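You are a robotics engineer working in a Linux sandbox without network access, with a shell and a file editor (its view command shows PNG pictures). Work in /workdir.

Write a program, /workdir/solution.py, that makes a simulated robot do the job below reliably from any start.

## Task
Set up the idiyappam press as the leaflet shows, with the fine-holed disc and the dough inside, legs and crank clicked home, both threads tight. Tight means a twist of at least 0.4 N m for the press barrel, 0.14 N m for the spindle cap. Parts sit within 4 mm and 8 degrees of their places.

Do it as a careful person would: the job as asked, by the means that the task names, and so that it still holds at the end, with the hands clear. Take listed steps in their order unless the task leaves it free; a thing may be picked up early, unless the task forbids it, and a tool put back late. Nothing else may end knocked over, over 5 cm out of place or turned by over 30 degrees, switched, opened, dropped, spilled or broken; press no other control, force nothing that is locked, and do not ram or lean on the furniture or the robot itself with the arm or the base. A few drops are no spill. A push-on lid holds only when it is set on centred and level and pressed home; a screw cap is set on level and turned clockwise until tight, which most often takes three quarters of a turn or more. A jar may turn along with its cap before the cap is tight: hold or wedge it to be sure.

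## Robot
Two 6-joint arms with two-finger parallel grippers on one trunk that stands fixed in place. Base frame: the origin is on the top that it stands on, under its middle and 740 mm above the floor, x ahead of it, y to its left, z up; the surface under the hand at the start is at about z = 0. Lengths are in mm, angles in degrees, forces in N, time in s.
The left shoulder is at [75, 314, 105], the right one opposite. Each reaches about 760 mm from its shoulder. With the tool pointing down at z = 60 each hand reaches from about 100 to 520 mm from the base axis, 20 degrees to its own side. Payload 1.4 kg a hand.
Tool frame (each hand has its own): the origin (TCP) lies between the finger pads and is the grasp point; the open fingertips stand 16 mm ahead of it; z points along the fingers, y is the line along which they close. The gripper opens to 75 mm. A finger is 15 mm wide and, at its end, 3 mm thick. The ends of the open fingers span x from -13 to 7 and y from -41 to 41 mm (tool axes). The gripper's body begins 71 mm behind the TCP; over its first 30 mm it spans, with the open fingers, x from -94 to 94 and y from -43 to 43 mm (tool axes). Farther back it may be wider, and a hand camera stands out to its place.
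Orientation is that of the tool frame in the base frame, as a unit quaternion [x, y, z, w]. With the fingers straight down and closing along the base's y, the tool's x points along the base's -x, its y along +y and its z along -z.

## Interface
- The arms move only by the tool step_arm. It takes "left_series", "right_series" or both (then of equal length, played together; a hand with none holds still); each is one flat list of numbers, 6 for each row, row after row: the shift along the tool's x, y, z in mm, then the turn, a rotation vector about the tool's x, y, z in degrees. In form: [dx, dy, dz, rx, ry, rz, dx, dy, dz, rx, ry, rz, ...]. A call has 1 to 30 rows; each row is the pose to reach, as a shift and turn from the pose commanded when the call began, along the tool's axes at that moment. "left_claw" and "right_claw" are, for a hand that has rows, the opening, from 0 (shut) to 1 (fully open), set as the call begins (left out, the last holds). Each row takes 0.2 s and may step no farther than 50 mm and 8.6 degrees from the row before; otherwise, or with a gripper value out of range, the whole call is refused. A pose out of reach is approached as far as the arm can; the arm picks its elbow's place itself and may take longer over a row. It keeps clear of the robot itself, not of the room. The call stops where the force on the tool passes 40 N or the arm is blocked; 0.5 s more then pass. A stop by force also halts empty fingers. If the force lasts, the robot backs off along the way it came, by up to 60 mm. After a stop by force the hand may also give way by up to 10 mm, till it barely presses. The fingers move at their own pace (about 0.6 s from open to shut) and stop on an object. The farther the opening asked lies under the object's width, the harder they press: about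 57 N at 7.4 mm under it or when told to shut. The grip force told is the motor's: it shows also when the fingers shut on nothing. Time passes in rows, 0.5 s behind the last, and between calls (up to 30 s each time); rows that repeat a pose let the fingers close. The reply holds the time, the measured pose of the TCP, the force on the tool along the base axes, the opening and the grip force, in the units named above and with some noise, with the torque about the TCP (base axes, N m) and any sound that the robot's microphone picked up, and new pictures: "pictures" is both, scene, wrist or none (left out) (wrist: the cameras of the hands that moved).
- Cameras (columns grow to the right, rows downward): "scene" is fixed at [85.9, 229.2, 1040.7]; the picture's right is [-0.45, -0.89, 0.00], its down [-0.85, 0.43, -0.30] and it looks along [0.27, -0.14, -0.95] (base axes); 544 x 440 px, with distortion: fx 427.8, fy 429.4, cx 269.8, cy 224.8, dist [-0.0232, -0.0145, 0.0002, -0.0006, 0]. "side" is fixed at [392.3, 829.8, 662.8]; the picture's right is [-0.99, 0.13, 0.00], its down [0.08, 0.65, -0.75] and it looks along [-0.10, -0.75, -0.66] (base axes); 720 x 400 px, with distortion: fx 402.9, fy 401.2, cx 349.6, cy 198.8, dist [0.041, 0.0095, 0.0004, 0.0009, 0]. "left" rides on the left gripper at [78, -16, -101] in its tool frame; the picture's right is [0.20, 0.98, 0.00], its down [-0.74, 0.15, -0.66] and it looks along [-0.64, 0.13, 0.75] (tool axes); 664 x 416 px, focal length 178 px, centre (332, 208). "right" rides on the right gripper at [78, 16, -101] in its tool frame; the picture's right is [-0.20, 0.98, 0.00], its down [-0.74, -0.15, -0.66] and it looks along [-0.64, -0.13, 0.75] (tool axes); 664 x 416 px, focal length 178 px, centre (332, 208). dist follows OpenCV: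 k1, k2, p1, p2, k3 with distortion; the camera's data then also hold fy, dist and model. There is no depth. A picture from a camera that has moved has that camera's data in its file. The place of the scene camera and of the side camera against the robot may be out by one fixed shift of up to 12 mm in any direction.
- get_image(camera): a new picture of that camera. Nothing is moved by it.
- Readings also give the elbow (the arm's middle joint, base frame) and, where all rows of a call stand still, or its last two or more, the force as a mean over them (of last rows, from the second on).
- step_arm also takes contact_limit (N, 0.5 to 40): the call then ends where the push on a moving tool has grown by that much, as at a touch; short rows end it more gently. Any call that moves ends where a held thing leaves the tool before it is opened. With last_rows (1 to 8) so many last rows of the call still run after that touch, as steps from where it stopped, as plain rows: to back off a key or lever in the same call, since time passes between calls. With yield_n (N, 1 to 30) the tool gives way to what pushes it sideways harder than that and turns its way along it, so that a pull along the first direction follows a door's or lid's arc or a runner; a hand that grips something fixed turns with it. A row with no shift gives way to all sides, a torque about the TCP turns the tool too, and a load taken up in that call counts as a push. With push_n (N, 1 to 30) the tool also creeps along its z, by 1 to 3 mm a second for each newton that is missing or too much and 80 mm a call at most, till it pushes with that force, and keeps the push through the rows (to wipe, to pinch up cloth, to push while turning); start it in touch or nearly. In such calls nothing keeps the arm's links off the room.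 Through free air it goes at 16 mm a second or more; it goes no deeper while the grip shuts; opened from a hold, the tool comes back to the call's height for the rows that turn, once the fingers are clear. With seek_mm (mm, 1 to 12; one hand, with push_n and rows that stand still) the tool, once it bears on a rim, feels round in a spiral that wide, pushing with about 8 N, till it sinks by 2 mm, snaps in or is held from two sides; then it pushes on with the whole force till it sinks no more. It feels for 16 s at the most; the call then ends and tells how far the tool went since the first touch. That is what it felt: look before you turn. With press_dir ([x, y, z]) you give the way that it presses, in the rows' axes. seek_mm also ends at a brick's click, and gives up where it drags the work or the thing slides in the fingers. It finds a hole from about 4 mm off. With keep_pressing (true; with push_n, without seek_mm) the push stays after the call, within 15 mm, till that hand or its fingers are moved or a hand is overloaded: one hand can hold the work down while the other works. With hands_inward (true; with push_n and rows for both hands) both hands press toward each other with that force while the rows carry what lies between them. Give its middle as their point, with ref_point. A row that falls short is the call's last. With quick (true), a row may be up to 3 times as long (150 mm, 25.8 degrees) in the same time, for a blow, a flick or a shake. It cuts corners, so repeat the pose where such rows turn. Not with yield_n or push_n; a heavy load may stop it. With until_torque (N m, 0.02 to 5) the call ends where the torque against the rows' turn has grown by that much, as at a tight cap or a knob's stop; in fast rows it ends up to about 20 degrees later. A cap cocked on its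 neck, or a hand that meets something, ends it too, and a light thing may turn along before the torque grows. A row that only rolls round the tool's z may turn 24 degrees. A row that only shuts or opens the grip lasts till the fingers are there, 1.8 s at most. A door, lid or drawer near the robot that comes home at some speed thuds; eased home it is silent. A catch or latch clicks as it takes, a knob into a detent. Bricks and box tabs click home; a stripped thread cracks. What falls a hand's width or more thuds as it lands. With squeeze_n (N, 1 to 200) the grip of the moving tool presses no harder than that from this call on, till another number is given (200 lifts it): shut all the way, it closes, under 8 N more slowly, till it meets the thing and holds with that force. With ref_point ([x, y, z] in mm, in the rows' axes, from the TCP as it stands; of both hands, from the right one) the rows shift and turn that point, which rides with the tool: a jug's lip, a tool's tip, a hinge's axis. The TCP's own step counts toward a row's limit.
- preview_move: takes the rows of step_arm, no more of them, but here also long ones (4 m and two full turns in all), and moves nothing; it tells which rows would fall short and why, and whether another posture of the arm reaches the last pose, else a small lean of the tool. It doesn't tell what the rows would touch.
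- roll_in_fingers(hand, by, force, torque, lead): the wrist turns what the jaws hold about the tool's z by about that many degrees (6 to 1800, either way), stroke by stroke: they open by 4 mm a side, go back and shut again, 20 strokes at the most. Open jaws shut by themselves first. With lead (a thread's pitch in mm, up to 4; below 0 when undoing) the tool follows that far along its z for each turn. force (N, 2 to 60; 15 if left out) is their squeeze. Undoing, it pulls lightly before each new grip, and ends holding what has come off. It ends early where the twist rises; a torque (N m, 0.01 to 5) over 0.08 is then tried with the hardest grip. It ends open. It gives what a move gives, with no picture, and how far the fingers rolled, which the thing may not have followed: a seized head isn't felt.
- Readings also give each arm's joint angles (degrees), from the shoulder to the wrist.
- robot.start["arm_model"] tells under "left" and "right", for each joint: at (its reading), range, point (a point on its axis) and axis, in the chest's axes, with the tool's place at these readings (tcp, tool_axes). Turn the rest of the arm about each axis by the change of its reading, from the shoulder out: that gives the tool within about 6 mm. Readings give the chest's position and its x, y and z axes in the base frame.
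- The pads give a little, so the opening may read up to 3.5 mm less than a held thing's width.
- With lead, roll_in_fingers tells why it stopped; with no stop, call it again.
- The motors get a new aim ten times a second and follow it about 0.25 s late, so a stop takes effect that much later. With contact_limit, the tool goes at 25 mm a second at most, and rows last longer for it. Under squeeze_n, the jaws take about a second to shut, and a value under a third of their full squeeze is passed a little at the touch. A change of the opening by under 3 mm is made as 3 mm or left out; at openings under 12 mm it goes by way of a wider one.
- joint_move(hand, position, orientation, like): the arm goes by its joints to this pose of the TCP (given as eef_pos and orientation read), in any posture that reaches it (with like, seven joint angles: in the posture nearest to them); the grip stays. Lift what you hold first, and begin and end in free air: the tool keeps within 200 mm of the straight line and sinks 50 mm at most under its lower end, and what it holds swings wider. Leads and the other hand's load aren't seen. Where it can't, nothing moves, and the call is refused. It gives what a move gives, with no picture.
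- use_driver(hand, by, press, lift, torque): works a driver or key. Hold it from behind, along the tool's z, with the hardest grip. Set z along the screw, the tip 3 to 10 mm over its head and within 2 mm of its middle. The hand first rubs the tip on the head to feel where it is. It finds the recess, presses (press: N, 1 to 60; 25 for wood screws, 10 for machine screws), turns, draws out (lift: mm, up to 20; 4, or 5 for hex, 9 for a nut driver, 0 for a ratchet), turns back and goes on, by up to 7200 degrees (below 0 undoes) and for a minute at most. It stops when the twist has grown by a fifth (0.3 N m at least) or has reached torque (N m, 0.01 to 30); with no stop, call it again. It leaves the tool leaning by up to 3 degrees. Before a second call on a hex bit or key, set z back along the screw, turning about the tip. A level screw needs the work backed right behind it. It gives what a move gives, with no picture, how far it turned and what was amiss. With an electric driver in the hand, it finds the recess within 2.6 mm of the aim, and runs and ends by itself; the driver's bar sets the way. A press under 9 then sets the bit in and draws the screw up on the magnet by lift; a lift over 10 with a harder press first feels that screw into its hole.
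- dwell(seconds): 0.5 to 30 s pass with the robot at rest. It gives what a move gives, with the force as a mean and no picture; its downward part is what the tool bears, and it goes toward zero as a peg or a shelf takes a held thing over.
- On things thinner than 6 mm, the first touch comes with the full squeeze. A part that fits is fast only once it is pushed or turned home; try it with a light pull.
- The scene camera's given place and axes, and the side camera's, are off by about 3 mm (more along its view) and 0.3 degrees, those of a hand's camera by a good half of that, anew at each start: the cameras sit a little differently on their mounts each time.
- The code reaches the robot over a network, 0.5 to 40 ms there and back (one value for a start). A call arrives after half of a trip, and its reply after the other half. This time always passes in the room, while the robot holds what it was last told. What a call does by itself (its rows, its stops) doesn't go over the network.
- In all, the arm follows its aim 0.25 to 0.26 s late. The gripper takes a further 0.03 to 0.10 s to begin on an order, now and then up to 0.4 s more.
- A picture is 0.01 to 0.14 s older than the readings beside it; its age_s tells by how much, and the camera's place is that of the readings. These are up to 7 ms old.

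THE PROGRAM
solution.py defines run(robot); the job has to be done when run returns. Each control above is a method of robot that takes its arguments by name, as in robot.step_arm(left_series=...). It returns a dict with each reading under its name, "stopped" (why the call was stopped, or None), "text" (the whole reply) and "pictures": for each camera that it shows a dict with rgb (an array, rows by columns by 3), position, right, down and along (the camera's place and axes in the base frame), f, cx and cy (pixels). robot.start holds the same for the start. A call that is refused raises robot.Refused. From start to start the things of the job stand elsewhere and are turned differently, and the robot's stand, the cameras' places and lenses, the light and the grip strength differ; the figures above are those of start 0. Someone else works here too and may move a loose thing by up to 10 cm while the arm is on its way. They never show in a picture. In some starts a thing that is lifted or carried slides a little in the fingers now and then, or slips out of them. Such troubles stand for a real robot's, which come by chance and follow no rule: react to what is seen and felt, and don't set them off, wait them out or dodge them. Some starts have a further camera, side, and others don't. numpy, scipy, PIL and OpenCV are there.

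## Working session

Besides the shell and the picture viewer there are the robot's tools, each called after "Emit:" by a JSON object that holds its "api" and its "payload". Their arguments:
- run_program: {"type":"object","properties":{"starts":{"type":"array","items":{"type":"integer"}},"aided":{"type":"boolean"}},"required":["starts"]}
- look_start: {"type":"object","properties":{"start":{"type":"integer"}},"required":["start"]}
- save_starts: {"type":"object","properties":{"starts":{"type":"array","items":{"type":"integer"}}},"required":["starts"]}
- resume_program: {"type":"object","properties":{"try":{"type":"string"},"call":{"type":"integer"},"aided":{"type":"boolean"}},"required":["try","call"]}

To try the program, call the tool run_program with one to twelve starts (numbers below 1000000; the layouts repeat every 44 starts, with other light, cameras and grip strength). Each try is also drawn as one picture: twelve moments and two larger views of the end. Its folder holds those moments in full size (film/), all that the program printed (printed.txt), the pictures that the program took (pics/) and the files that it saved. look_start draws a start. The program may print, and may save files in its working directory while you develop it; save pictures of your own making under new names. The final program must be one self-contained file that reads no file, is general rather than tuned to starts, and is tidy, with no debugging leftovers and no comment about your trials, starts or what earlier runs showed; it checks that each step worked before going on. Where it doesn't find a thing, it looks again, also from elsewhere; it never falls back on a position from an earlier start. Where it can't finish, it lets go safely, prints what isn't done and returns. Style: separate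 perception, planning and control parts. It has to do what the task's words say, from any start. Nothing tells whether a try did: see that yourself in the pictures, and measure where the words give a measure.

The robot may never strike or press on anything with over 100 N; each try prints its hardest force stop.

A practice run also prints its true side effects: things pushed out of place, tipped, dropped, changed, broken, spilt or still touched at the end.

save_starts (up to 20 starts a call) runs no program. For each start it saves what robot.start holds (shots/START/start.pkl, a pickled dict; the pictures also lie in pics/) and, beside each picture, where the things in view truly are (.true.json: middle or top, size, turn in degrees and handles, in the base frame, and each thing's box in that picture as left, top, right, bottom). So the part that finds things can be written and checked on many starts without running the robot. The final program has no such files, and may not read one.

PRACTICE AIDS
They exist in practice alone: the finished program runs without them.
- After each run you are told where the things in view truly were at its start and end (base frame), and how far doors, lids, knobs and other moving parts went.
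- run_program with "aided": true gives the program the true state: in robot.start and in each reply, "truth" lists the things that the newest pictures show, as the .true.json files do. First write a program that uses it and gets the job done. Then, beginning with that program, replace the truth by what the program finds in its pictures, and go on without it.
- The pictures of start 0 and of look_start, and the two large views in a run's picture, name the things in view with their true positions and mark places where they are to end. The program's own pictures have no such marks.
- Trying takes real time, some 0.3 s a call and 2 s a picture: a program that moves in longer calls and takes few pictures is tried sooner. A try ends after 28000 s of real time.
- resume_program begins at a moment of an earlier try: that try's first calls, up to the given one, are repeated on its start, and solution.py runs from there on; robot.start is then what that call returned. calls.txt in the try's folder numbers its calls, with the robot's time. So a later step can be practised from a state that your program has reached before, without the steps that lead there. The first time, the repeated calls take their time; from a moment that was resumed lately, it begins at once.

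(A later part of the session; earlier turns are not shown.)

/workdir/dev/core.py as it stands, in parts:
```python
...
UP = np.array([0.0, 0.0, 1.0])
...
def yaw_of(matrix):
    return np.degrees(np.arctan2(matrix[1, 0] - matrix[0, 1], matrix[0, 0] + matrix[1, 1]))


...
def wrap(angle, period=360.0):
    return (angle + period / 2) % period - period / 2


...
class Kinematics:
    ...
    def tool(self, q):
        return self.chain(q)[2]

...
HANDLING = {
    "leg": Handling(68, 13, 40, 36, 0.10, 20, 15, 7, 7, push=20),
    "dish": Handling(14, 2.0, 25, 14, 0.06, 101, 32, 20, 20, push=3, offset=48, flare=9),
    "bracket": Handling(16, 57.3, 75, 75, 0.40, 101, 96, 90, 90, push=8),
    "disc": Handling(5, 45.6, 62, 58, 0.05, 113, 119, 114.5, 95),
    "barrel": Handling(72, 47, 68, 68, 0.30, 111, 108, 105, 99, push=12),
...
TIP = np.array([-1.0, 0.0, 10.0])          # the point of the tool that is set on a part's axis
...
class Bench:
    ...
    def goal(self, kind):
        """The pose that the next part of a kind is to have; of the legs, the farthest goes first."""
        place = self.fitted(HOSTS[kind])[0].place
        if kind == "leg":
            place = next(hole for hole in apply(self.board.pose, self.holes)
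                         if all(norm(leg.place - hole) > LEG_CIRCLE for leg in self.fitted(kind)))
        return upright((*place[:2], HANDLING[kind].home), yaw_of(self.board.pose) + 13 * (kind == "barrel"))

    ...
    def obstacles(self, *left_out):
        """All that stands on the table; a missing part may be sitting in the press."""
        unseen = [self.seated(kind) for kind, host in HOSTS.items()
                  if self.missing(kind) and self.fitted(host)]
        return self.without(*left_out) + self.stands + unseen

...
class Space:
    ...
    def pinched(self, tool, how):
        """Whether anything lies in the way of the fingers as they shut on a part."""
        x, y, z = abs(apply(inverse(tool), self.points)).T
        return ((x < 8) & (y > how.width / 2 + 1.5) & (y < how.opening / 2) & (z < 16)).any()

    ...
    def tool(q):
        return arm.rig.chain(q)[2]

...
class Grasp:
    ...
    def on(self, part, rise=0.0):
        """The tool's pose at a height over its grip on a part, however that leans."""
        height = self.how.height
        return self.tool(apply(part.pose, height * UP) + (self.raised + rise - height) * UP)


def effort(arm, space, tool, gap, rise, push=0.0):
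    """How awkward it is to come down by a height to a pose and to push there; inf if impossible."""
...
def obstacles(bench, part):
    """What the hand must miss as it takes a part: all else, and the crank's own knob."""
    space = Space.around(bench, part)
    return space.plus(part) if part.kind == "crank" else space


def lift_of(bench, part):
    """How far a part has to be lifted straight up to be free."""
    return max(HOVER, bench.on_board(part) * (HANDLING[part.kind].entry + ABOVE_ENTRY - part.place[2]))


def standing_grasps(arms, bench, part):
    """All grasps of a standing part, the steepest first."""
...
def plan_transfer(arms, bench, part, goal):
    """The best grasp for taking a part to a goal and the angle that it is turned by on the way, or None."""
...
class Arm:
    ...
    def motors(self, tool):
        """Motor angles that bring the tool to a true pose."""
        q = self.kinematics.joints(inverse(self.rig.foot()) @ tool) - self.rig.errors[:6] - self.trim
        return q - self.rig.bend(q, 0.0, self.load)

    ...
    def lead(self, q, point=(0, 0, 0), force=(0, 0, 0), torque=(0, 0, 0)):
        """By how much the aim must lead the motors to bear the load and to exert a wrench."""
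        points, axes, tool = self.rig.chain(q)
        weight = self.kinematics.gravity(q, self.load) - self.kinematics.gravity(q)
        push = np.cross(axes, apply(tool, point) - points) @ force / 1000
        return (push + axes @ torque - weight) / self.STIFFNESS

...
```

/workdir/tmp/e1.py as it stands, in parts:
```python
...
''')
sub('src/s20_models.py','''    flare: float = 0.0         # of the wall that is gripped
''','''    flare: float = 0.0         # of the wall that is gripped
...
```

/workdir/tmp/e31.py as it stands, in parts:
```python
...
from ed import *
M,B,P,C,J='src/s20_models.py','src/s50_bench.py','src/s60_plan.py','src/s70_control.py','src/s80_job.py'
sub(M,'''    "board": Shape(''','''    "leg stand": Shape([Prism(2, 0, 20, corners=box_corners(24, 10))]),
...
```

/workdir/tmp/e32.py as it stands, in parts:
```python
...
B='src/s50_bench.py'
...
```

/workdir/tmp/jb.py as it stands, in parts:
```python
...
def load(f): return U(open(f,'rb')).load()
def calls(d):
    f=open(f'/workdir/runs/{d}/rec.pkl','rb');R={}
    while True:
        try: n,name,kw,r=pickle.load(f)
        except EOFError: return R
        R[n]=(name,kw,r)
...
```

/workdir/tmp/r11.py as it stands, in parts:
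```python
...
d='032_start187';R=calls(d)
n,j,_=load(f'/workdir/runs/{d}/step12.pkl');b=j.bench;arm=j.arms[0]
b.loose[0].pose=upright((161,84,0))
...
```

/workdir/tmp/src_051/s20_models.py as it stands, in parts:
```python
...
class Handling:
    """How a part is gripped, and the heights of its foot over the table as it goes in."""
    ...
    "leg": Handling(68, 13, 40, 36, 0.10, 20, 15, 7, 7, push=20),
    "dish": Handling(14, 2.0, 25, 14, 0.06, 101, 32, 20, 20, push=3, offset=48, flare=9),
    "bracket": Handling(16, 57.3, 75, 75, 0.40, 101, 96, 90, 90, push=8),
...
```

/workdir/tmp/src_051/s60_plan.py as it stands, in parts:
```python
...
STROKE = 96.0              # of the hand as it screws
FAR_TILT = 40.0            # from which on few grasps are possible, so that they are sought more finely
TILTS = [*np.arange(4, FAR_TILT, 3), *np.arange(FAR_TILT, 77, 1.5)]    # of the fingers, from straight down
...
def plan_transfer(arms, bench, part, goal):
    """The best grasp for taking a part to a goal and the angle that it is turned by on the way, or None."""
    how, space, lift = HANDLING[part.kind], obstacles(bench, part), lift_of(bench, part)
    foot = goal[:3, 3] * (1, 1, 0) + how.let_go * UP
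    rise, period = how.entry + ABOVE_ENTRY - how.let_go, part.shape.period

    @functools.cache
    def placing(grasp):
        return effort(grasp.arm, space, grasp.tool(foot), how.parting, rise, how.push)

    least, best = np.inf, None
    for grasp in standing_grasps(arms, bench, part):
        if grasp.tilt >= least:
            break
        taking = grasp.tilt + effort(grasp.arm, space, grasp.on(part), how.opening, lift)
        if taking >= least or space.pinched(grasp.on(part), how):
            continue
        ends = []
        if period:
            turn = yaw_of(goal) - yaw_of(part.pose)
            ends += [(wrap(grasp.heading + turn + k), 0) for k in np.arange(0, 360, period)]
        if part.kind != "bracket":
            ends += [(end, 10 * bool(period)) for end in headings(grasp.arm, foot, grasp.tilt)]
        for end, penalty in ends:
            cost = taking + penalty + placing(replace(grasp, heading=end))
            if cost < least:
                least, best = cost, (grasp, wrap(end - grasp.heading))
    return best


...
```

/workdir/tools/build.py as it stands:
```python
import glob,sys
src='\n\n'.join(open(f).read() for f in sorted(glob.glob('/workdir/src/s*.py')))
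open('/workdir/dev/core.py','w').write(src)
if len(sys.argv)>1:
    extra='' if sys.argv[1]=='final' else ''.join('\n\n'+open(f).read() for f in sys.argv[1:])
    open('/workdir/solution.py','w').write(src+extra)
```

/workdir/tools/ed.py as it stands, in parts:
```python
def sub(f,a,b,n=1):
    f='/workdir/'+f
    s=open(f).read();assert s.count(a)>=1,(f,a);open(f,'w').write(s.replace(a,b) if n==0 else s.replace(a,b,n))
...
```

Emit:
{"api": "run_program", "payload": {"starts": [643,660,662,663,664,665,666,668], "aided": true}}

```text
start 643: the program ran to its end; ended at 1397 s after 861 calls; force stops 0; side effects: none; picture: runs/051_start643/film.png
truly, at the start (base frame, mm): round press board middle [437.0, 289.0, 10.0], turned -139.0 degrees; noodle dish middle [675.0, 608.0, 14.0], turned -152.0 degrees; three-cornered bracket middle [543.0, 531.0, 15.0], turned -152.0 degrees; fine-holed disc middle [195.0, 182.0, 16.0], turned -137.0 degrees; rice dough roll middle [320.0, 176.0, 31.0], turned -137.0 degrees; brass piston middle [260.0, 126.0, 16.0], turned -137.0 degrees; press leg middle [757.0, 495.0, 54.0], turned -152.0 degrees; press leg middle [709.0, 469.0, 54.0], turned -152.0 degrees; press leg middle [660.0, 444.0, 54.0], turned -152.0 degrees; press barrel middle [360.0, 97.0, 44.0], turned -137.0 degrees; spindle cap middle [277.0, 20.0, 39.0], turned -137.0 degrees; press crank middle [181.0, 54.0, 23.0], turned -137.0 degrees; dark tray middle [241.0, 102.0, 7.0], turned -137.0 degrees; star-holed disc middle [253.0, 236.0, 16.0], turned -137.0 degrees; slotted disc middle [136.0, 128.0, 16.0], turned -137.0 degrees
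truly, at the end (base frame, mm): round press board middle [438.0, 289.0, 10.0], turned -144.0 degrees; noodle dish middle [437.0, 290.0, 30.0], turned 136.0 degrees; three-cornered bracket middle [447.0, 276.0, 101.0], turned -144.0 degrees; fine-holed disc middle [437.0, 290.0, 97.0], turned -135.0 degrees; rice dough roll middle [437.0, 289.0, 126.0], turned -114.0 degrees; brass piston middle [438.0, 289.0, 165.0], turned -99.0 degrees; press leg middle [376.0, 282.0, 54.0], turned -142.0 degrees; press leg middle [463.0, 346.0, 54.0], turned -130.0 degrees; press leg middle [475.0, 239.0, 54.0], turned -159.0 degrees; press barrel middle [420.0, 278.0, 139.0], turned -148.0 degrees; spindle cap middle [438.0, 289.0, 204.0], turned -88.0 degrees; press crank middle [443.0, 262.0, 246.0], turned -80.0 degrees; dark tray middle [241.0, 102.0, 7.0], turned -137.0 degrees; star-holed disc middle [253.0, 236.0, 16.0], turned -137.0 degrees; slotted disc middle [136.0, 128.0, 16.0], turned -137.0 degrees
Setback (set in the dish): the fingers do not hold the dish
SLID? 240 dish [-6.1  2.9 -8.2] 7
Setback (set in the dish): the dish sits off its place
Setback (set in the piston): stopped in row 6 (left hand): the held thing left the tool; the commanded pose is now the measured one
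The press is set up.

start 660: the program ran to its end; ended at 1072 s after 657 calls; force stops 0; side effects: none; picture: runs/051_start660/film.png
truly, at the start (base frame, mm): round press board middle [360.0, 74.0, 10.0], turned -86.0 degrees; noodle dish middle [302.0, 459.0, 14.0], turned -96.0 degrees; three-cornered bracket middle [291.0, 306.0, 15.0], turned -96.0 degrees; fine-holed disc middle [254.0, -168.0, 16.0], turned -98.0 degrees; rice dough roll middle [355.0, -92.0, 31.0], turned -98.0 degrees; brass piston middle [339.0, -169.0, 16.0], turned -98.0 degrees; press leg middle [441.0, 464.0, 54.0], turned -96.0 degrees; press leg middle [435.0, 410.0, 54.0], turned -96.0 degrees; press leg middle [430.0, 355.0, 54.0], turned -96.0 degrees; press barrel middle [436.0, -128.0, 44.0], turned -98.0 degrees; spindle cap middle [420.0, -241.0, 39.0], turned -98.0 degrees; press crank middle [325.0, -275.0, 23.0], turned -98.0 degrees; dark tray middle [340.0, -199.0, 7.0], turned -98.0 degrees; slotted disc middle [243.0, -247.0, 16.0], turned -98.0 degrees; dark tray middle [333.0, 370.0, 10.0], turned -96.0 degrees; star-holed disc middle [264.0, -88.0, 16.0], turned -98.0 degrees
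truly, at the end (base frame, mm): round press board middle [361.0, 76.0, 10.0], turned -91.0 degrees; noodle dish middle [360.0, 77.0, 30.0], turned -156.0 degrees; three-cornered bracket middle [376.0, 75.0, 101.0], turned -92.0 degrees; fine-holed disc middle [361.0, 75.0, 97.0], turned -73.0 degrees; rice dough roll middle [363.0, 75.0, 126.0], turned -87.0 degrees; brass piston middle [361.0, 75.0, 165.0], turned -62.0 degrees; press leg middle [330.0, 130.0, 54.0], turned -158.0 degrees; press leg middle [329.0, 22.0, 54.0], turned -163.0 degrees; press leg middle [423.0, 75.0, 54.0], turned -141.0 degrees; press barrel middle [359.0, 54.0, 139.0], turned -95.0 degrees; spindle cap middle [361.0, 76.0, 204.0], turned -57.0 degrees; press crank middle [360.0, 48.0, 246.0], turned -91.0 degrees; slotted disc middle [243.0, -247.0, 16.0], turned -98.0 degrees; dark tray middle [333.0, 370.0, 10.0], turned -96.0 degrees
The press is set up.

start 662: the program ran to its end; ended at 1038 s after 651 calls; force stops 0; side effects: none; picture: runs/051_start662/film.png
truly, at the start (base frame, mm): round press board middle [331.0, 168.0, 10.0], turned -96.0 degrees; noodle dish middle [295.0, 528.0, 14.0], turned -85.0 degrees; three-cornered bracket middle [315.0, 376.0, 15.0], turned -85.0 degrees; fine-holed disc middle [244.0, -91.0, 16.0], turned -84.0 degrees; rice dough roll middle [325.0, 6.0, 31.0], turned -84.0 degrees; brass piston middle [328.0, -73.0, 16.0], turned -84.0 degrees; press leg middle [430.0, 561.0, 54.0], turned -85.0 degrees; press leg middle [435.0, 506.0, 54.0], turned -85.0 degrees; press leg middle [441.0, 451.0, 54.0], turned -85.0 degrees; press barrel middle [412.0, -10.0, 44.0], turned -84.0 degrees; spindle cap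 middle [423.0, -123.0, 39.0], turned -84.0 degrees; press crank middle [338.0, -179.0, 23.0], turned -84.0 degrees; slotted disc middle [252.0, -171.0, 16.0], turned -84.0 degrees; dark tray middle [335.0, -102.0, 7.0], turned -84.0 degrees; dark tray middle [343.0, 447.0, 10.0], turned -85.0 degrees; star-holed disc middle [236.0, -11.0, 16.0], turned -84.0 degrees
truly, at the end (base frame, mm): round press board middle [330.0, 167.0, 10.0], turned -98.0 degrees; noodle dish middle [330.0, 169.0, 30.0], turned -157.0 degrees; three-cornered bracket middle [345.0, 165.0, 101.0], turned -98.0 degrees; fine-holed disc middle [330.0, 167.0, 97.0], turned -48.0 degrees; rice dough roll middle [330.0, 169.0, 126.0], turned -63.0 degrees; brass piston middle [330.0, 167.0, 165.0], turned -57.0 degrees; press leg middle [391.0, 159.0, 54.0], turned -160.0 degrees; press leg middle [307.0, 225.0, 54.0], turned -148.0 degrees; press leg middle [292.0, 118.0, 54.0], turned -147.0 degrees; press barrel middle [325.0, 147.0, 139.0], turned -102.0 degrees; spindle cap middle [330.0, 168.0, 204.0], turned -77.0 degrees; press crank middle [326.0, 141.0, 246.0], turned -98.0 degrees; dark tray middle [342.0, 447.0, 10.0], turned -85.0 degrees; slotted disc middle [252.0, -171.0, 16.0], turned -84.0 degrees
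The press is set up.

start 663: the program ran to its end; ended at 1067 s after 658 calls; force stops 0; side effects: none; picture: runs/051_start663/film.png
truly, at the start (base frame, mm): round press board middle [344.0, -40.0, 10.0], turned -92.0 degrees; noodle dish middle [324.0, 313.0, 14.0], turned -92.0 degrees; three-cornered bracket middle [325.0, 160.0, 15.0], turned -92.0 degrees; fine-holed disc middle [228.0, -287.0, 16.0], turned -87.0 degrees; rice dough roll middle [313.0, -195.0, 31.0], turned -87.0 degrees; brass piston middle [312.0, -273.0, 16.0], turned -87.0 degrees; press leg middle [462.0, 329.0, 54.0], turned -92.0 degrees; press leg middle [460.0, 274.0, 54.0], turned -92.0 degrees; press leg middle [459.0, 219.0, 54.0], turned -92.0 degrees; press barrel middle [399.0, -215.0, 44.0], turned -87.0 degrees; spindle cap middle [405.0, -328.0, 39.0], turned -87.0 degrees; press crank middle [318.0, -380.0, 23.0], turned -87.0 degrees; dark tray middle [361.0, 227.0, 10.0], turned -92.0 degrees; dark tray middle [319.0, -303.0, 7.0], turned -87.0 degrees; slotted disc middle [232.0, -367.0, 16.0], turned -87.0 degrees; star-holed disc middle [224.0, -207.0, 16.0], turned -87.0 degrees
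truly, at the end (base frame, mm): round press board middle [342.0, -40.0, 10.0], turned -99.0 degrees; noodle dish middle [342.0, -38.0, 30.0], turned -122.0 degrees; three-cornered bracket middle [357.0, -42.0, 101.0], turned -100.0 degrees; fine-holed disc middle [341.0, -40.0, 97.0], turned -25.0 degrees; rice dough roll middle [343.0, -40.0, 126.0], turned -71.0 degrees; brass piston middle [342.0, -40.0, 165.0], turned -66.0 degrees; press leg middle [303.0, -88.0, 54.0], turned -163.0 degrees; press leg middle [320.0, 18.0, 54.0], turned -143.0 degrees; press leg middle [403.0, -50.0, 54.0], turned -132.0 degrees; press barrel middle [337.0, -60.0, 139.0], turned -103.0 degrees; spindle cap middle [342.0, -40.0, 204.0], turned -41.0 degrees; press crank middle [365.0, -55.0, 246.0], turned -33.0 degrees; slotted disc middle [232.0, -367.0, 16.0], turned -87.0 degrees; dark tray middle [319.0, -303.0, 7.0], turned -87.0 degrees; star-holed disc middle [224.0, -207.0, 16.0], turned -87.0 degrees
SLID? 120 leg [-1.9 -0.3 -5. ] 3
SLID? 123 leg [-1.6  0.5 -4.5] 1
The press is set up.

start 664: the program ran to its end; ended at 1050 s after 649 calls; force stops 0; side effects: none; picture: runs/051_start664/film.png
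truly, at the start (base frame, mm): round press board middle [297.0, 121.0, 10.0], turned -89.0 degrees; noodle dish middle [257.0, 516.0, 14.0], turned -96.0 degrees; three-cornered bracket middle [245.0, 364.0, 15.0], turned -96.0 degrees; fine-holed disc middle [197.0, -124.0, 16.0], turned -93.0 degrees; rice dough roll middle [292.0, -41.0, 31.0], turned -93.0 degrees; brass piston middle [283.0, -119.0, 16.0], turned -93.0 degrees; press leg middle [396.0, 521.0, 54.0], turned -96.0 degrees; press leg middle [390.0, 466.0, 54.0], turned -96.0 degrees; press leg middle [384.0, 411.0, 54.0], turned -96.0 degrees; press barrel middle [376.0, -70.0, 44.0], turned -93.0 degrees; spindle cap middle [369.0, -184.0, 39.0], turned -93.0 degrees; press crank middle [276.0, -226.0, 23.0], turned -93.0 degrees; dark tray middle [287.0, 427.0, 10.0], turned -96.0 degrees; dark tray middle [286.0, -149.0, 7.0], turned -93.0 degrees; slotted disc middle [193.0, -204.0, 16.0], turned -93.0 degrees; press leaflet middle [567.0, 98.0, 133.0], turned -90.0 degrees
truly, at the end (base frame, mm): round press board middle [298.0, 121.0, 10.0], turned -91.0 degrees; noodle dish middle [298.0, 121.0, 30.0], turned -167.0 degrees; three-cornered bracket middle [289.0, 108.0, 101.0], turned 148.0 degrees; fine-holed disc middle [297.0, 121.0, 97.0], turned -60.0 degrees; rice dough roll middle [298.0, 121.0, 126.0], turned -74.0 degrees; brass piston middle [296.0, 121.0, 165.0], turned -83.0 degrees; press leg middle [268.0, 175.0, 54.0], turned -164.0 degrees; press leg middle [265.0, 68.0, 54.0], turned -159.0 degrees; press leg middle [360.0, 120.0, 54.0], turned -148.0 degrees; press barrel middle [296.0, 100.0, 139.0], turned -94.0 degrees; spindle cap middle [297.0, 121.0, 204.0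], turned -54.0 degrees; press crank middle [298.0, 94.0, 246.0], turned -89.0 degrees; dark tray middle [287.0, 427.0, 10.0], turned -96.0 degrees; slotted disc middle [193.0, -204.0, 16.0], turned -93.0 degrees
The press is set up.

start 665: the program ran to its end; ended at 1079 s after 669 calls; force stops 0; side effects: none; picture: runs/051_start665/film.png
truly, at the start (base frame, mm): round press board middle [328.0, -125.0, 10.0], turned -107.0 degrees; noodle dish middle [280.0, 266.0, 14.0], turned -101.0 degrees; three-cornered bracket middle [257.0, 115.0, 15.0], turned -101.0 degrees; fine-holed disc middle [268.0, -385.0, 16.0], turned -87.0 degrees; rice dough roll middle [352.0, -292.0, 31.0], turned -87.0 degrees; brass piston middle [352.0, -371.0, 16.0], turned -87.0 degrees; press leg middle [419.0, 260.0, 54.0], turned -101.0 degrees; press leg middle [409.0, 206.0, 54.0], turned -101.0 degrees; press leg middle [399.0, 152.0, 54.0], turned -101.0 degrees; press barrel middle [439.0, -312.0, 44.0], turned -87.0 degrees; spindle cap middle [445.0, -425.0, 39.0], turned -87.0 degrees; press crank middle [358.0, -478.0, 23.0], turned -87.0 degrees; dark tray middle [359.0, -400.0, 7.0], turned -87.0 degrees; star-holed disc middle [263.0, -306.0, 16.0], turned -87.0 degrees; dark tray middle [304.0, 175.0, 10.0], turned -101.0 degrees; slotted disc middle [272.0, -465.0, 16.0], turned -87.0 degrees
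truly, at the end (base frame, mm): round press board middle [330.0, -127.0, 10.0], turned -110.0 degrees; noodle dish middle [329.0, -125.0, 30.0], turned 147.0 degrees; three-cornered bracket middle [344.0, -133.0, 101.0], turned -111.0 degrees; fine-holed disc middle [330.0, -128.0, 97.0], turned -35.0 degrees; rice dough roll middle [330.0, -128.0, 126.0], turned -56.0 degrees; brass piston middle [330.0, -128.0, 165.0], turned -55.0 degrees; press leg middle [282.0, -167.0, 54.0], turned -162.0 degrees; press leg middle [319.0, -66.0, 54.0], turned -145.0 degrees; press leg middle [388.0, -149.0, 54.0], turned -135.0 degrees; press barrel middle [321.0, -147.0, 139.0], turned -114.0 degrees; spindle cap middle [330.0, -128.0, 204.0], turned -37.0 degrees; press crank middle [320.0, -153.0, 246.0], turned -111.0 degrees; slotted disc middle [272.0, -465.0, 16.0], turned -87.0 degrees; star-holed disc middle [263.0, -305.0, 16.0], turned -87.0 degrees; dark tray middle [359.0, -400.0, 7.0], turned -87.0 degrees
The press is set up.

start 666: the program ran to its end; ended at 1065 s after 652 calls; force stops 0; side effects: none; picture: runs/051_start666/film.png
truly, at the start (base frame, mm): round press board middle [271.0, 129.0, 10.0], turned -90.0 degrees; noodle dish middle [230.0, 497.0, 14.0], turned -86.0 degrees; three-cornered bracket middle [245.0, 345.0, 15.0], turned -86.0 degrees; fine-holed disc middle [200.0, -143.0, 16.0], turned -81.0 degrees; rice dough roll middle [275.0, -41.0, 31.0], turned -81.0 degrees; brass piston middle [282.0, -119.0, 16.0], turned -81.0 degrees; press leg middle [366.0, 526.0, 54.0], turned -86.0 degrees; press leg middle [370.0, 471.0, 54.0], turned -86.0 degrees; press leg middle [373.0, 416.0, 54.0], turned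 -86.0 degrees; press barrel middle [363.0, -52.0, 44.0], turned -81.0 degrees; spindle cap middle [381.0, -164.0, 39.0], turned -81.0 degrees; press crank middle [299.0, -225.0, 23.0], turned -81.0 degrees; dark tray middle [275.0, 415.0, 10.0], turned -86.0 degrees; dark tray middle [292.0, -148.0, 7.0], turned -81.0 degrees; slotted disc middle [212.0, -222.0, 16.0], turned -81.0 degrees; star-holed disc middle [187.0, -64.0, 16.0], turned -81.0 degrees
truly, at the end (base frame, mm): round press board middle [271.0, 132.0, 10.0], turned -94.0 degrees; noodle dish middle [271.0, 132.0, 30.0], turned -163.0 degrees; three-cornered bracket middle [286.0, 131.0, 101.0], turned -94.0 degrees; fine-holed disc middle [271.0, 132.0, 97.0], turned -53.0 degrees; rice dough roll middle [272.0, 132.0, 126.0], turned -64.0 degrees; brass piston middle [271.0, 132.0, 165.0], turned -59.0 degrees; press leg middle [333.0, 127.0, 54.0], turned -159.0 degrees; press leg middle [243.0, 187.0, 54.0], turned -153.0 degrees; press leg middle [236.0, 80.0, 54.0], turned -162.0 degrees; press barrel middle [268.0, 111.0, 139.0], turned -98.0 degrees; spindle cap middle [271.0, 132.0, 204.0], turned -40.0 degrees; press crank middle [269.0, 105.0, 246.0], turned -95.0 degrees; dark tray middle [275.0, 415.0, 10.0], turned -86.0 degrees; slotted disc middle [213.0, -221.0, 16.0], turned -81.0 degrees
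The press is set up.

start 668: the program ran to its end; ended at 1196 s after 693 calls; force stops 0; side effects: none; picture: runs/051_start668/film.png
truly, at the start (base frame, mm): round press board middle [364.0, 67.0, 10.0], turned -100.0 degrees; noodle dish middle [278.0, 442.0, 14.0], turned -91.0 degrees; three-cornered bracket middle [281.0, 289.0, 15.0], turned -91.0 degrees; fine-holed disc middle [274.0, -188.0, 16.0], turned -91.0 degrees; rice dough roll middle [366.0, -102.0, 31.0], turned -91.0 degrees; brass piston middle [359.0, -180.0, 16.0], turned -91.0 degrees; press leg middle [417.0, 459.0, 54.0], turned -91.0 degrees; press leg middle [416.0, 404.0, 54.0], turned -91.0 degrees; press leg middle [415.0, 349.0, 54.0], turned -91.0 degrees; press barrel middle [450.0, -128.0, 44.0], turned -91.0 degrees; spindle cap middle [448.0, -241.0, 39.0], turned -91.0 degrees; press crank middle [357.0, -287.0, 23.0], turned -91.0 degrees; dark tray middle [317.0, 356.0, 10.0], turned -91.0 degrees; dark tray middle [363.0, -210.0, 7.0], turned -91.0 degrees; slotted disc middle [272.0, -268.0, 16.0], turned -91.0 degrees; star-holed disc middle [275.0, -108.0, 16.0], turned -91.0 degrees
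truly, at the end (base frame, mm): round press board middle [363.0, 66.0, 10.0], turned -101.0 degrees; noodle dish middle [363.0, 66.0, 30.0], turned -162.0 degrees; three-cornered bracket middle [378.0, 63.0, 101.0], turned -102.0 degrees; fine-holed disc middle [362.0, 66.0, 97.0], turned -64.0 degrees; rice dough roll middle [363.0, 66.0, 126.0], turned -79.0 degrees; brass piston middle [363.0, 66.0, 165.0], turned -71.0 degrees; press leg middle [322.0, 19.0, 54.0], turned -163.0 degrees; press leg middle [343.0, 125.0, 54.0], turned -141.0 degrees; press leg middle [424.0, 54.0, 54.0], turned -134.0 degrees; press barrel middle [357.0, 45.0, 139.0], turned -104.0 degrees; spindle cap middle [362.0, 66.0, 204.0], turned -50.0 degrees; press crank middle [387.0, 77.0, 246.0], turned 25.0 degrees; dark tray middle [317.0, 356.0, 10.0], turned -91.0 degrees; slotted disc middle [272.0, -268.0, 16.0], turned -91.0 degrees
Setback (set in the crank): the crank is not where it was
The press is set up.
```

```bash
cd /workdir; grep -n "STEP 3" -A75 runs/051_start643/out.txt | grep -v "travel left .* 75.0" | cut -c1-150 | head -48
```

```text
177: 168  === STEP 3 dish clock 284.6 cpu 54.34
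178- 170  travel left [637.5 636.8  63. ] 62 49 gap 25.0
179- 172  sight_part 0.58 dish@[679.1 614.5   3.8] err[ 4.1  7.5 -0.2] yaw0.0 tilt 0.0/0 trim [ 0.9  0.9 -0.  -1.9  3.6  0.2]
180- 173  approach z 51.12 miss [ -1.7  -1.7 -14.2] [-0.6  0.8  0.2] F [10.1  4.6  1.4] gap 25.0
181- 174  approach z 39.45 miss [-0.  -0.7 -3. ] [-0.3  0.2  0.2] F [ 7.5  2.7 -0.8] gap 25.0
182- 175  approach z 27.79 miss [0.  0.  1.7] [-0.1 -0.2  0.3] F [10.8  4.3  0.8] gap 25.0
183- 177  sight_part 0.45 dish@[680.8 612.8   3.6] err[ 5.8  5.8 -0.4] yaw0.0 tilt 0.0/0 trim [-0.6  3.3 -4.3 -0.6  7.5  7. ]
184- 178  approach z 22.61 miss [ 0.   0.3 -1.4] [-0.   0.1 -0.6] F [-1.  -1.6  1.6] gap 25.0
185- 179  approach z 17.61 miss [ 0.6  0.6 -3. ] [-0.2  0.5 -0.6] F [-8.  -4.5 -1.1] gap 25.0
186- 180  fingers 0 -> 2.9
187- 181  !!! SETBACK the fingers do not hold the dish
188- 182  PUT DOWN [680.8 612.8   3.6] 0.0
189- 183  travel left [640.  636.3  60.2] 61 49 gap 2.9
190- 185  sight_held 0.54 [-0.8  0.1 -2. ] [ 1.3  0.2 -0.5]
191- 185  sight_part 0.65 tray@[245.3 108.4   0. ] err[4.3 6.4 0. ] yaw-0.2 tilt 0.0/0 | tray@[623.6 539.4   0. ] err[4.6 7.4 0. ] yaw-0.2 tilt 0.0/0 
192- 186  approach z 43.61 miss [ -7.3  -3.7 -14.2] [-0.5  1.5 -0.2] F [-1.8 -1.  -1.1] gap 2.9
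193- 187  approach z 38.61 miss [ -2.   -1.6 -14.2] [-0.6  1.4 -0.1] F [ 7.   3.5 -0.3] gap 2.9
194- 188  approach z 33.61 miss [-0.2 -0.5 -2.8] [-0.   0.2 -0.1] F [ 2.8  0.4 -2. ] gap 2.9
195- 189  approach z 28.61 miss [0.6 0.1 2.2] [ 0.1 -0.2 -0. ] F [ 6.9  3.5 -0.4] gap 2.9
196- 190  approach z 23.61 miss [-1.  -0.4  0.5] [ 0.  0. -0.] F [ 0.9  0.4 -1.6] gap 2.9
197- 191  approach z 18.61 miss [2.2 0.1 4.4] [ 0.1 -0.6 -0.1] F [-0.4 -0.8  0.7] gap 2.9
198- 192  press 0.0 hd 61.74 lag 0.17 miss [-2.3 -0.2 -2.7] z 20.1 F [-6.1 -2.6 -2.9] M 0.02 gap 2.9
199- 193  fingers 14 -> 13.9
200- 195  travel left [118.2 549.  223.5] 79 20 gap 13.9
201- 195  LOOK AGAIN 12
215- 223  stock cpu 65.15 missing {}
216- 223  NEW board@[444.  294.4  -0. ] err[ 4.   6.4 -0. ] yaw0.5 tilt 0.0/0
217: 223  === STEP 3 dish clock 374.5 cpu 65.15
218- 224  travel left [637.8 634.5  62.6] 62 49 gap 25.2
219- 226  sight_part 0.58 dish@[678.7 610.8   3.9] err[ 3.7  5.8 -0.1] yaw0.0 tilt 0.0/0 trim [ 0.1  0.9  0.  -2.2  2.7  0.8]
220- 227  approach z 51.27 miss [-1.8  0.4 -4.1] [ 0.1  0.6 -0.3] F [-2.8 -0.8  0.4] gap 25.2
221- 228  approach z 39.6 miss [-1.4  0.1 -4.7] [ 0.1  0.7 -0.3] F [3.3 2.9 1.6] gap 25.2
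222- 229  approach z 27.94 miss [-0.7 -0.2 -1.3] [ 0.2  0.6 -0.3] F [1.5 1.4 1.5] gap 25.2
223- 231  sight_part 0.4 dish@[680.8 609.8   3.7] err[ 5.8  4.8 -0.3] yaw0.0 tilt 0.0/0 trim [-0.9  2.1 -4.3  1.3  6.   4.7]
224- 232  approach z 22.68 miss [-1.   0.3  1.1] [-0.1  0.2 -0.1] F [4.  3.1 1.6] gap 25.2
225- 233  approach z 17.68 miss [ 0.1 -0.2 -2.8] [-0.  -0.1  0. ] F [-9.4 -5.2  0.1] gap 25.2
226- 234  fingers 0 -> 2.7
227- 236  travel left [440.9 342.  127.7] 4 49 gap 2.7
228- 237  sight_held 0.78 [-2.5  0.3 -2.4] [ 1.6  6.6 -1.4]
229- 237  sight_press 0.7 board@[444.2 294.7  -0. ] err[ 4.2  6.7 -0. ] yaw0.4 tilt 0.0/0 | leg@[383.4 282.4   7. ] err[ 4.4  6.4 -0. ] yaw0.0 tilt 0.
230- 237  TRUE-taken [-4.7  2.3 -2.2] tilt 1 1.2 TRUE-grip [-2.2  1.9  0.2] 6.61
231- 238  approach z 111.0 miss [1.  1.3 2.2] [ 0.3 -0.2  0.1] F [3.7 0.6 1.2] gap 2.7
232- 239  approach z 106.0 miss [1.8 0.3 2.6] [ 0.  -0.1  0. ] F [-0.8  0.9  0.7] gap 2.7
233- 240  sight_held 0.69 [ 1.  -0.3 -0.4] [0.3 0.2 0.5]
234- 240  sight_press 0.71 board@[444.3 294.7  -0. ] err[ 4.3  6.7 -0. ] yaw0.4 tilt 0.0/0 | leg@[383.5 282.4   7. ] err[4.5 6.4 0. ] yaw0.0 tilt 0.0/
235- 240  TRUE-taken [-6.1  2.9 -8.2] tilt 7 6.85 TRUE-grip [-7.1  3.3 -7.8] 6.65
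236- 241  approach z 100.27 miss [-1.4 -0.6 -2.9] [-0.2  0.1 -0.1] F [-2.4 -0.4 -2.4] gap 2.7
237- 242  approach z 94.53 miss [-0.3 -0.2  0.6] [-0.3  0.2 -0.2] F [-0.5 -0.1  0.8] gap 2.7
```

```bash
cd /workdir && export OMP_NUM_THREADS=1 && python tools/build.py && cat > tmp/n9.py <<'E'
import sys;sys.path.insert(0,'tmp')
from jb import *
R=calls('051_start643');print([R[n][2]['left_finger_gap'] for n in range(180,184)])
for d in sys.argv[1:]:
    n,j,_=load(f'runs/{d}/step12.pkl');B=j.bench;k='crank';p=[t for t in B.loose if t.kind==k][0];how=HANDLING[k];goal=B.goal(k)
    space,lift=obstacles(B,p),lift_of(B,p);foot=goal[:3,3];rise=how.entry+15-how.let_go
    g,turn=plan_transfer(j.arms,B,p,goal)
    def desc(g,end):
        g2=replace(g,heading=end);q=g.arm.motors(g2.tool(foot));lead=g.arm.lead(q,TIP,-27*UP)
        return f"{g.arm.name[0]} tilt {g.tilt} cost {g.tilt+effort(g.arm,space,g.on(p),how.opening,lift)+effort(g.arm,space,g2.tool(foot),how.parting,rise,how.push):.0f} q {q.round()} lead {lead[3:].round()}"
    best=(np.inf,None)
    for x in standing_grasps(j.arms,B,p):
        if x.tilt>best[0]: break
        t=x.tilt+effort(x.arm,space,x.on(p),how.opening,lift)
        if t<np.inf and not space.pinched(x.on(p),how):
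            end=wrap(x.heading+yaw_of(goal)-yaw_of(p.pose));best=min(best,(t+effort(x.arm,space,replace(x,heading=end).tool(foot),how.parting,rise,how.push),x,end),key=lambda e:e[0])
    print(d[4:],'off %.0f'%wrap(yaw_of(p.pose)+turn-yaw_of(goal)),desc(g,g.heading+turn),'| aligned:',desc(*best[1:]) if best[1] else None)
E
python tmp/n9.py 051_start643 051_start663 051_start665 051_start660 051_start662 046_start22
```

```text
[2.9, 3.8, 2.9, 2.9]
start643 off 62 l tilt 31.0 cost 37 q [ -2.   8. -20.  70.  -0.  -0.] lead [15.  0. -0.] | aligned: l tilt 34.0 cost 48 q [ -4.   5. -16.  67.  -9. -13.] lead [16.  2. -0.]
start663 off 68 r tilt 34.0 cost 43 q [ 41.   8. -18.  69.  -2.  -1.] lead [17.  0.  0.] | aligned: r tilt 34.0 cost 54 q [ 40.   8. -19.  69.  -6.  -8.] lead [16.  1.  0.]
start665 off 0 r tilt 31.0 cost 45 q [31. -4. -7. 70. -4. -5.] lead [14.  1.  0.] | aligned: r tilt 31.0 cost 45 q [31. -4. -7. 70. -4. -5.] lead [14.  1.  0.]
start660 off 0 l tilt 40.0 cost 52 q [-28.   5. -13.  67.  23.  29.] lead [17. -6. -0.] | aligned: l tilt 40.0 cost 52 q [-28.   5. -13.  67.  23.  29.] lead [17. -6. -0.]
start662 off 0 l tilt 34.0 cost 47 q [-24. -10.  -1.  69.   3.   5.] lead [16. -0.  0.] | aligned: l tilt 34.0 cost 47 q [-24. -10.  -1.  69.   3.   5.] lead [16. -0.  0.]
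start22 off 0 l tilt 37.0 cost 48 q [-33.   1. -11.  61.  11.  15.] lead [18. -3. -0.] | aligned: l tilt 37.0 cost 48 q [-33.   1. -11.  61.  11.  15.] lead [18. -3. -0.]
```

```bash
cd /workdir && for f in runs/04*/out.txt runs/05*/out.txt; do awk '/STEP 3 dish/{f=1} /STEP 4/{f=0} f&&/gap [0-4]\.[0-9]$/{print $NF}' $f; done | sort -n | uniq -c | awk '{printf "%s:%s ",$2,$1}'; echo; grep -h "SETBACK" runs/04[0-9]*/out.txt runs/05*/out.txt | sed 's/.*SETBACK//; s/row [0-9]*//' | sort | uniq -c | sort -rn | head -20
```

```text
0.9:20 1.0:20 1.1:20 1.2:20 1.4:20 1.6:48 1.7:40 1.8:20 1.9:1 2.0:40 2.1:20 2.2:38 2.3:72 2.4:40 2.5:60 2.6:39 2.7:119 2.8:40 2.9:109 3.0:61 3.1:61 
     11  stopped in  (left hand): the held thing left the tool; the commanded pose is now the measured one
      7  stopped in  (right hand): the force on the tool passed its limit at 40 N (the readings are from after the stop); the commanded pose is now the measured one
      6  the dish sits off its place
      6  the barrel does not go in
      5  the crank is not where it was
      3  the press is not where it was
      2  stopped in  (right hand): the arm was blocked (forearm on something outside); the commanded pose is now the measured one
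      1  the fingers do not hold the dish
      1  the dough is not where it was
      1  the disc does not show in its place
      1  the barrel is not to be found
      1  the barrel does not show in its place
      1  stopped in  (right hand): the held thing left the tool; the commanded pose is now the measured one
      1  stopped in  (right hand): the force on the tool passed its limit at 45 N (the readings are from after the stop); the commanded pose is now the measured one
      1  stopped in  (right hand): the arm was blocked; the commanded pose is now the measured one
```

```bash
cd /workdir && export OMP_NUM_THREADS=1 && python - <<'E'
import sys;sys.path.insert(0,'tools')
from ed import *
sub('src/s20_models.py','"dish": Handling(14, 2.0,','"dish": Handling(14, 2.5,')
sub('src/s60_plan.py','(end, 10 * bool(period))','(end, UNLIKE_LEAFLET * bool(period))')
sub('src/s60_plan.py','''FAR_TILT = 40.0 ''','''UNLIKE_LEAFLET = 20.0      # effort that it is worth to have a handle point as the leaflet shows
FAR_TILT = 40.0 ''')
E
grep -n "UNLIKE" src/s60_plan.py; python tools/build.py && python tmp/n9.py 051_start643 051_start663 051_start668 047_start311 2>&1 | cut -c1-90; grep -c "force on the tool" runs/04*/out.txt | grep -v ":0"; python tools/build.py dev/wrap.py
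```

```text
196:UNLIKE_LEAFLET = 20.0      # effort that it is worth to have a handle point as the leaflet shows
287:            ends += [(end, UNLIKE_LEAFLET * bool(period)) for end in headings(grasp.arm, foot, grasp.tilt)]
[2.9, 3.8, 2.9, 2.9]
start643 off 0 l tilt 34.0 cost 48 q [ -4.   5. -16.  67.  -9. -13.] lead [16.  2. -0.] | 
start663 off 0 r tilt 34.0 cost 54 q [ 40.   8. -19.  69.  -6.  -8.] lead [16.  1.  0.] | 
start668 off 0 l tilt 41.5 cost 50 q [-29.   4. -13.  64.  29.  39.] lead [15. -8. -0.] | 
Traceback (most recent call last):
  File "/workdir/tmp/n9.py", line 5, in <module>
    n,j,_=load(f'runs/{d}/step12.pkl');B=j.bench;k='crank';p=[t for t in B.loose if t.kind
          ~~~~^^^^^^^^^^^^^^^^^^^^^^^^
  File "/workdir/tmp/jb.py", line 7, in load
    def load(f): return U(open(f,'rb')).load()
                          ~~~~^^^^^^^^
FileNotFoundError: [Errno 2] No such file or directory: 'runs/047_start311/step12.pkl'
runs/041_start27/out.txt:16
```

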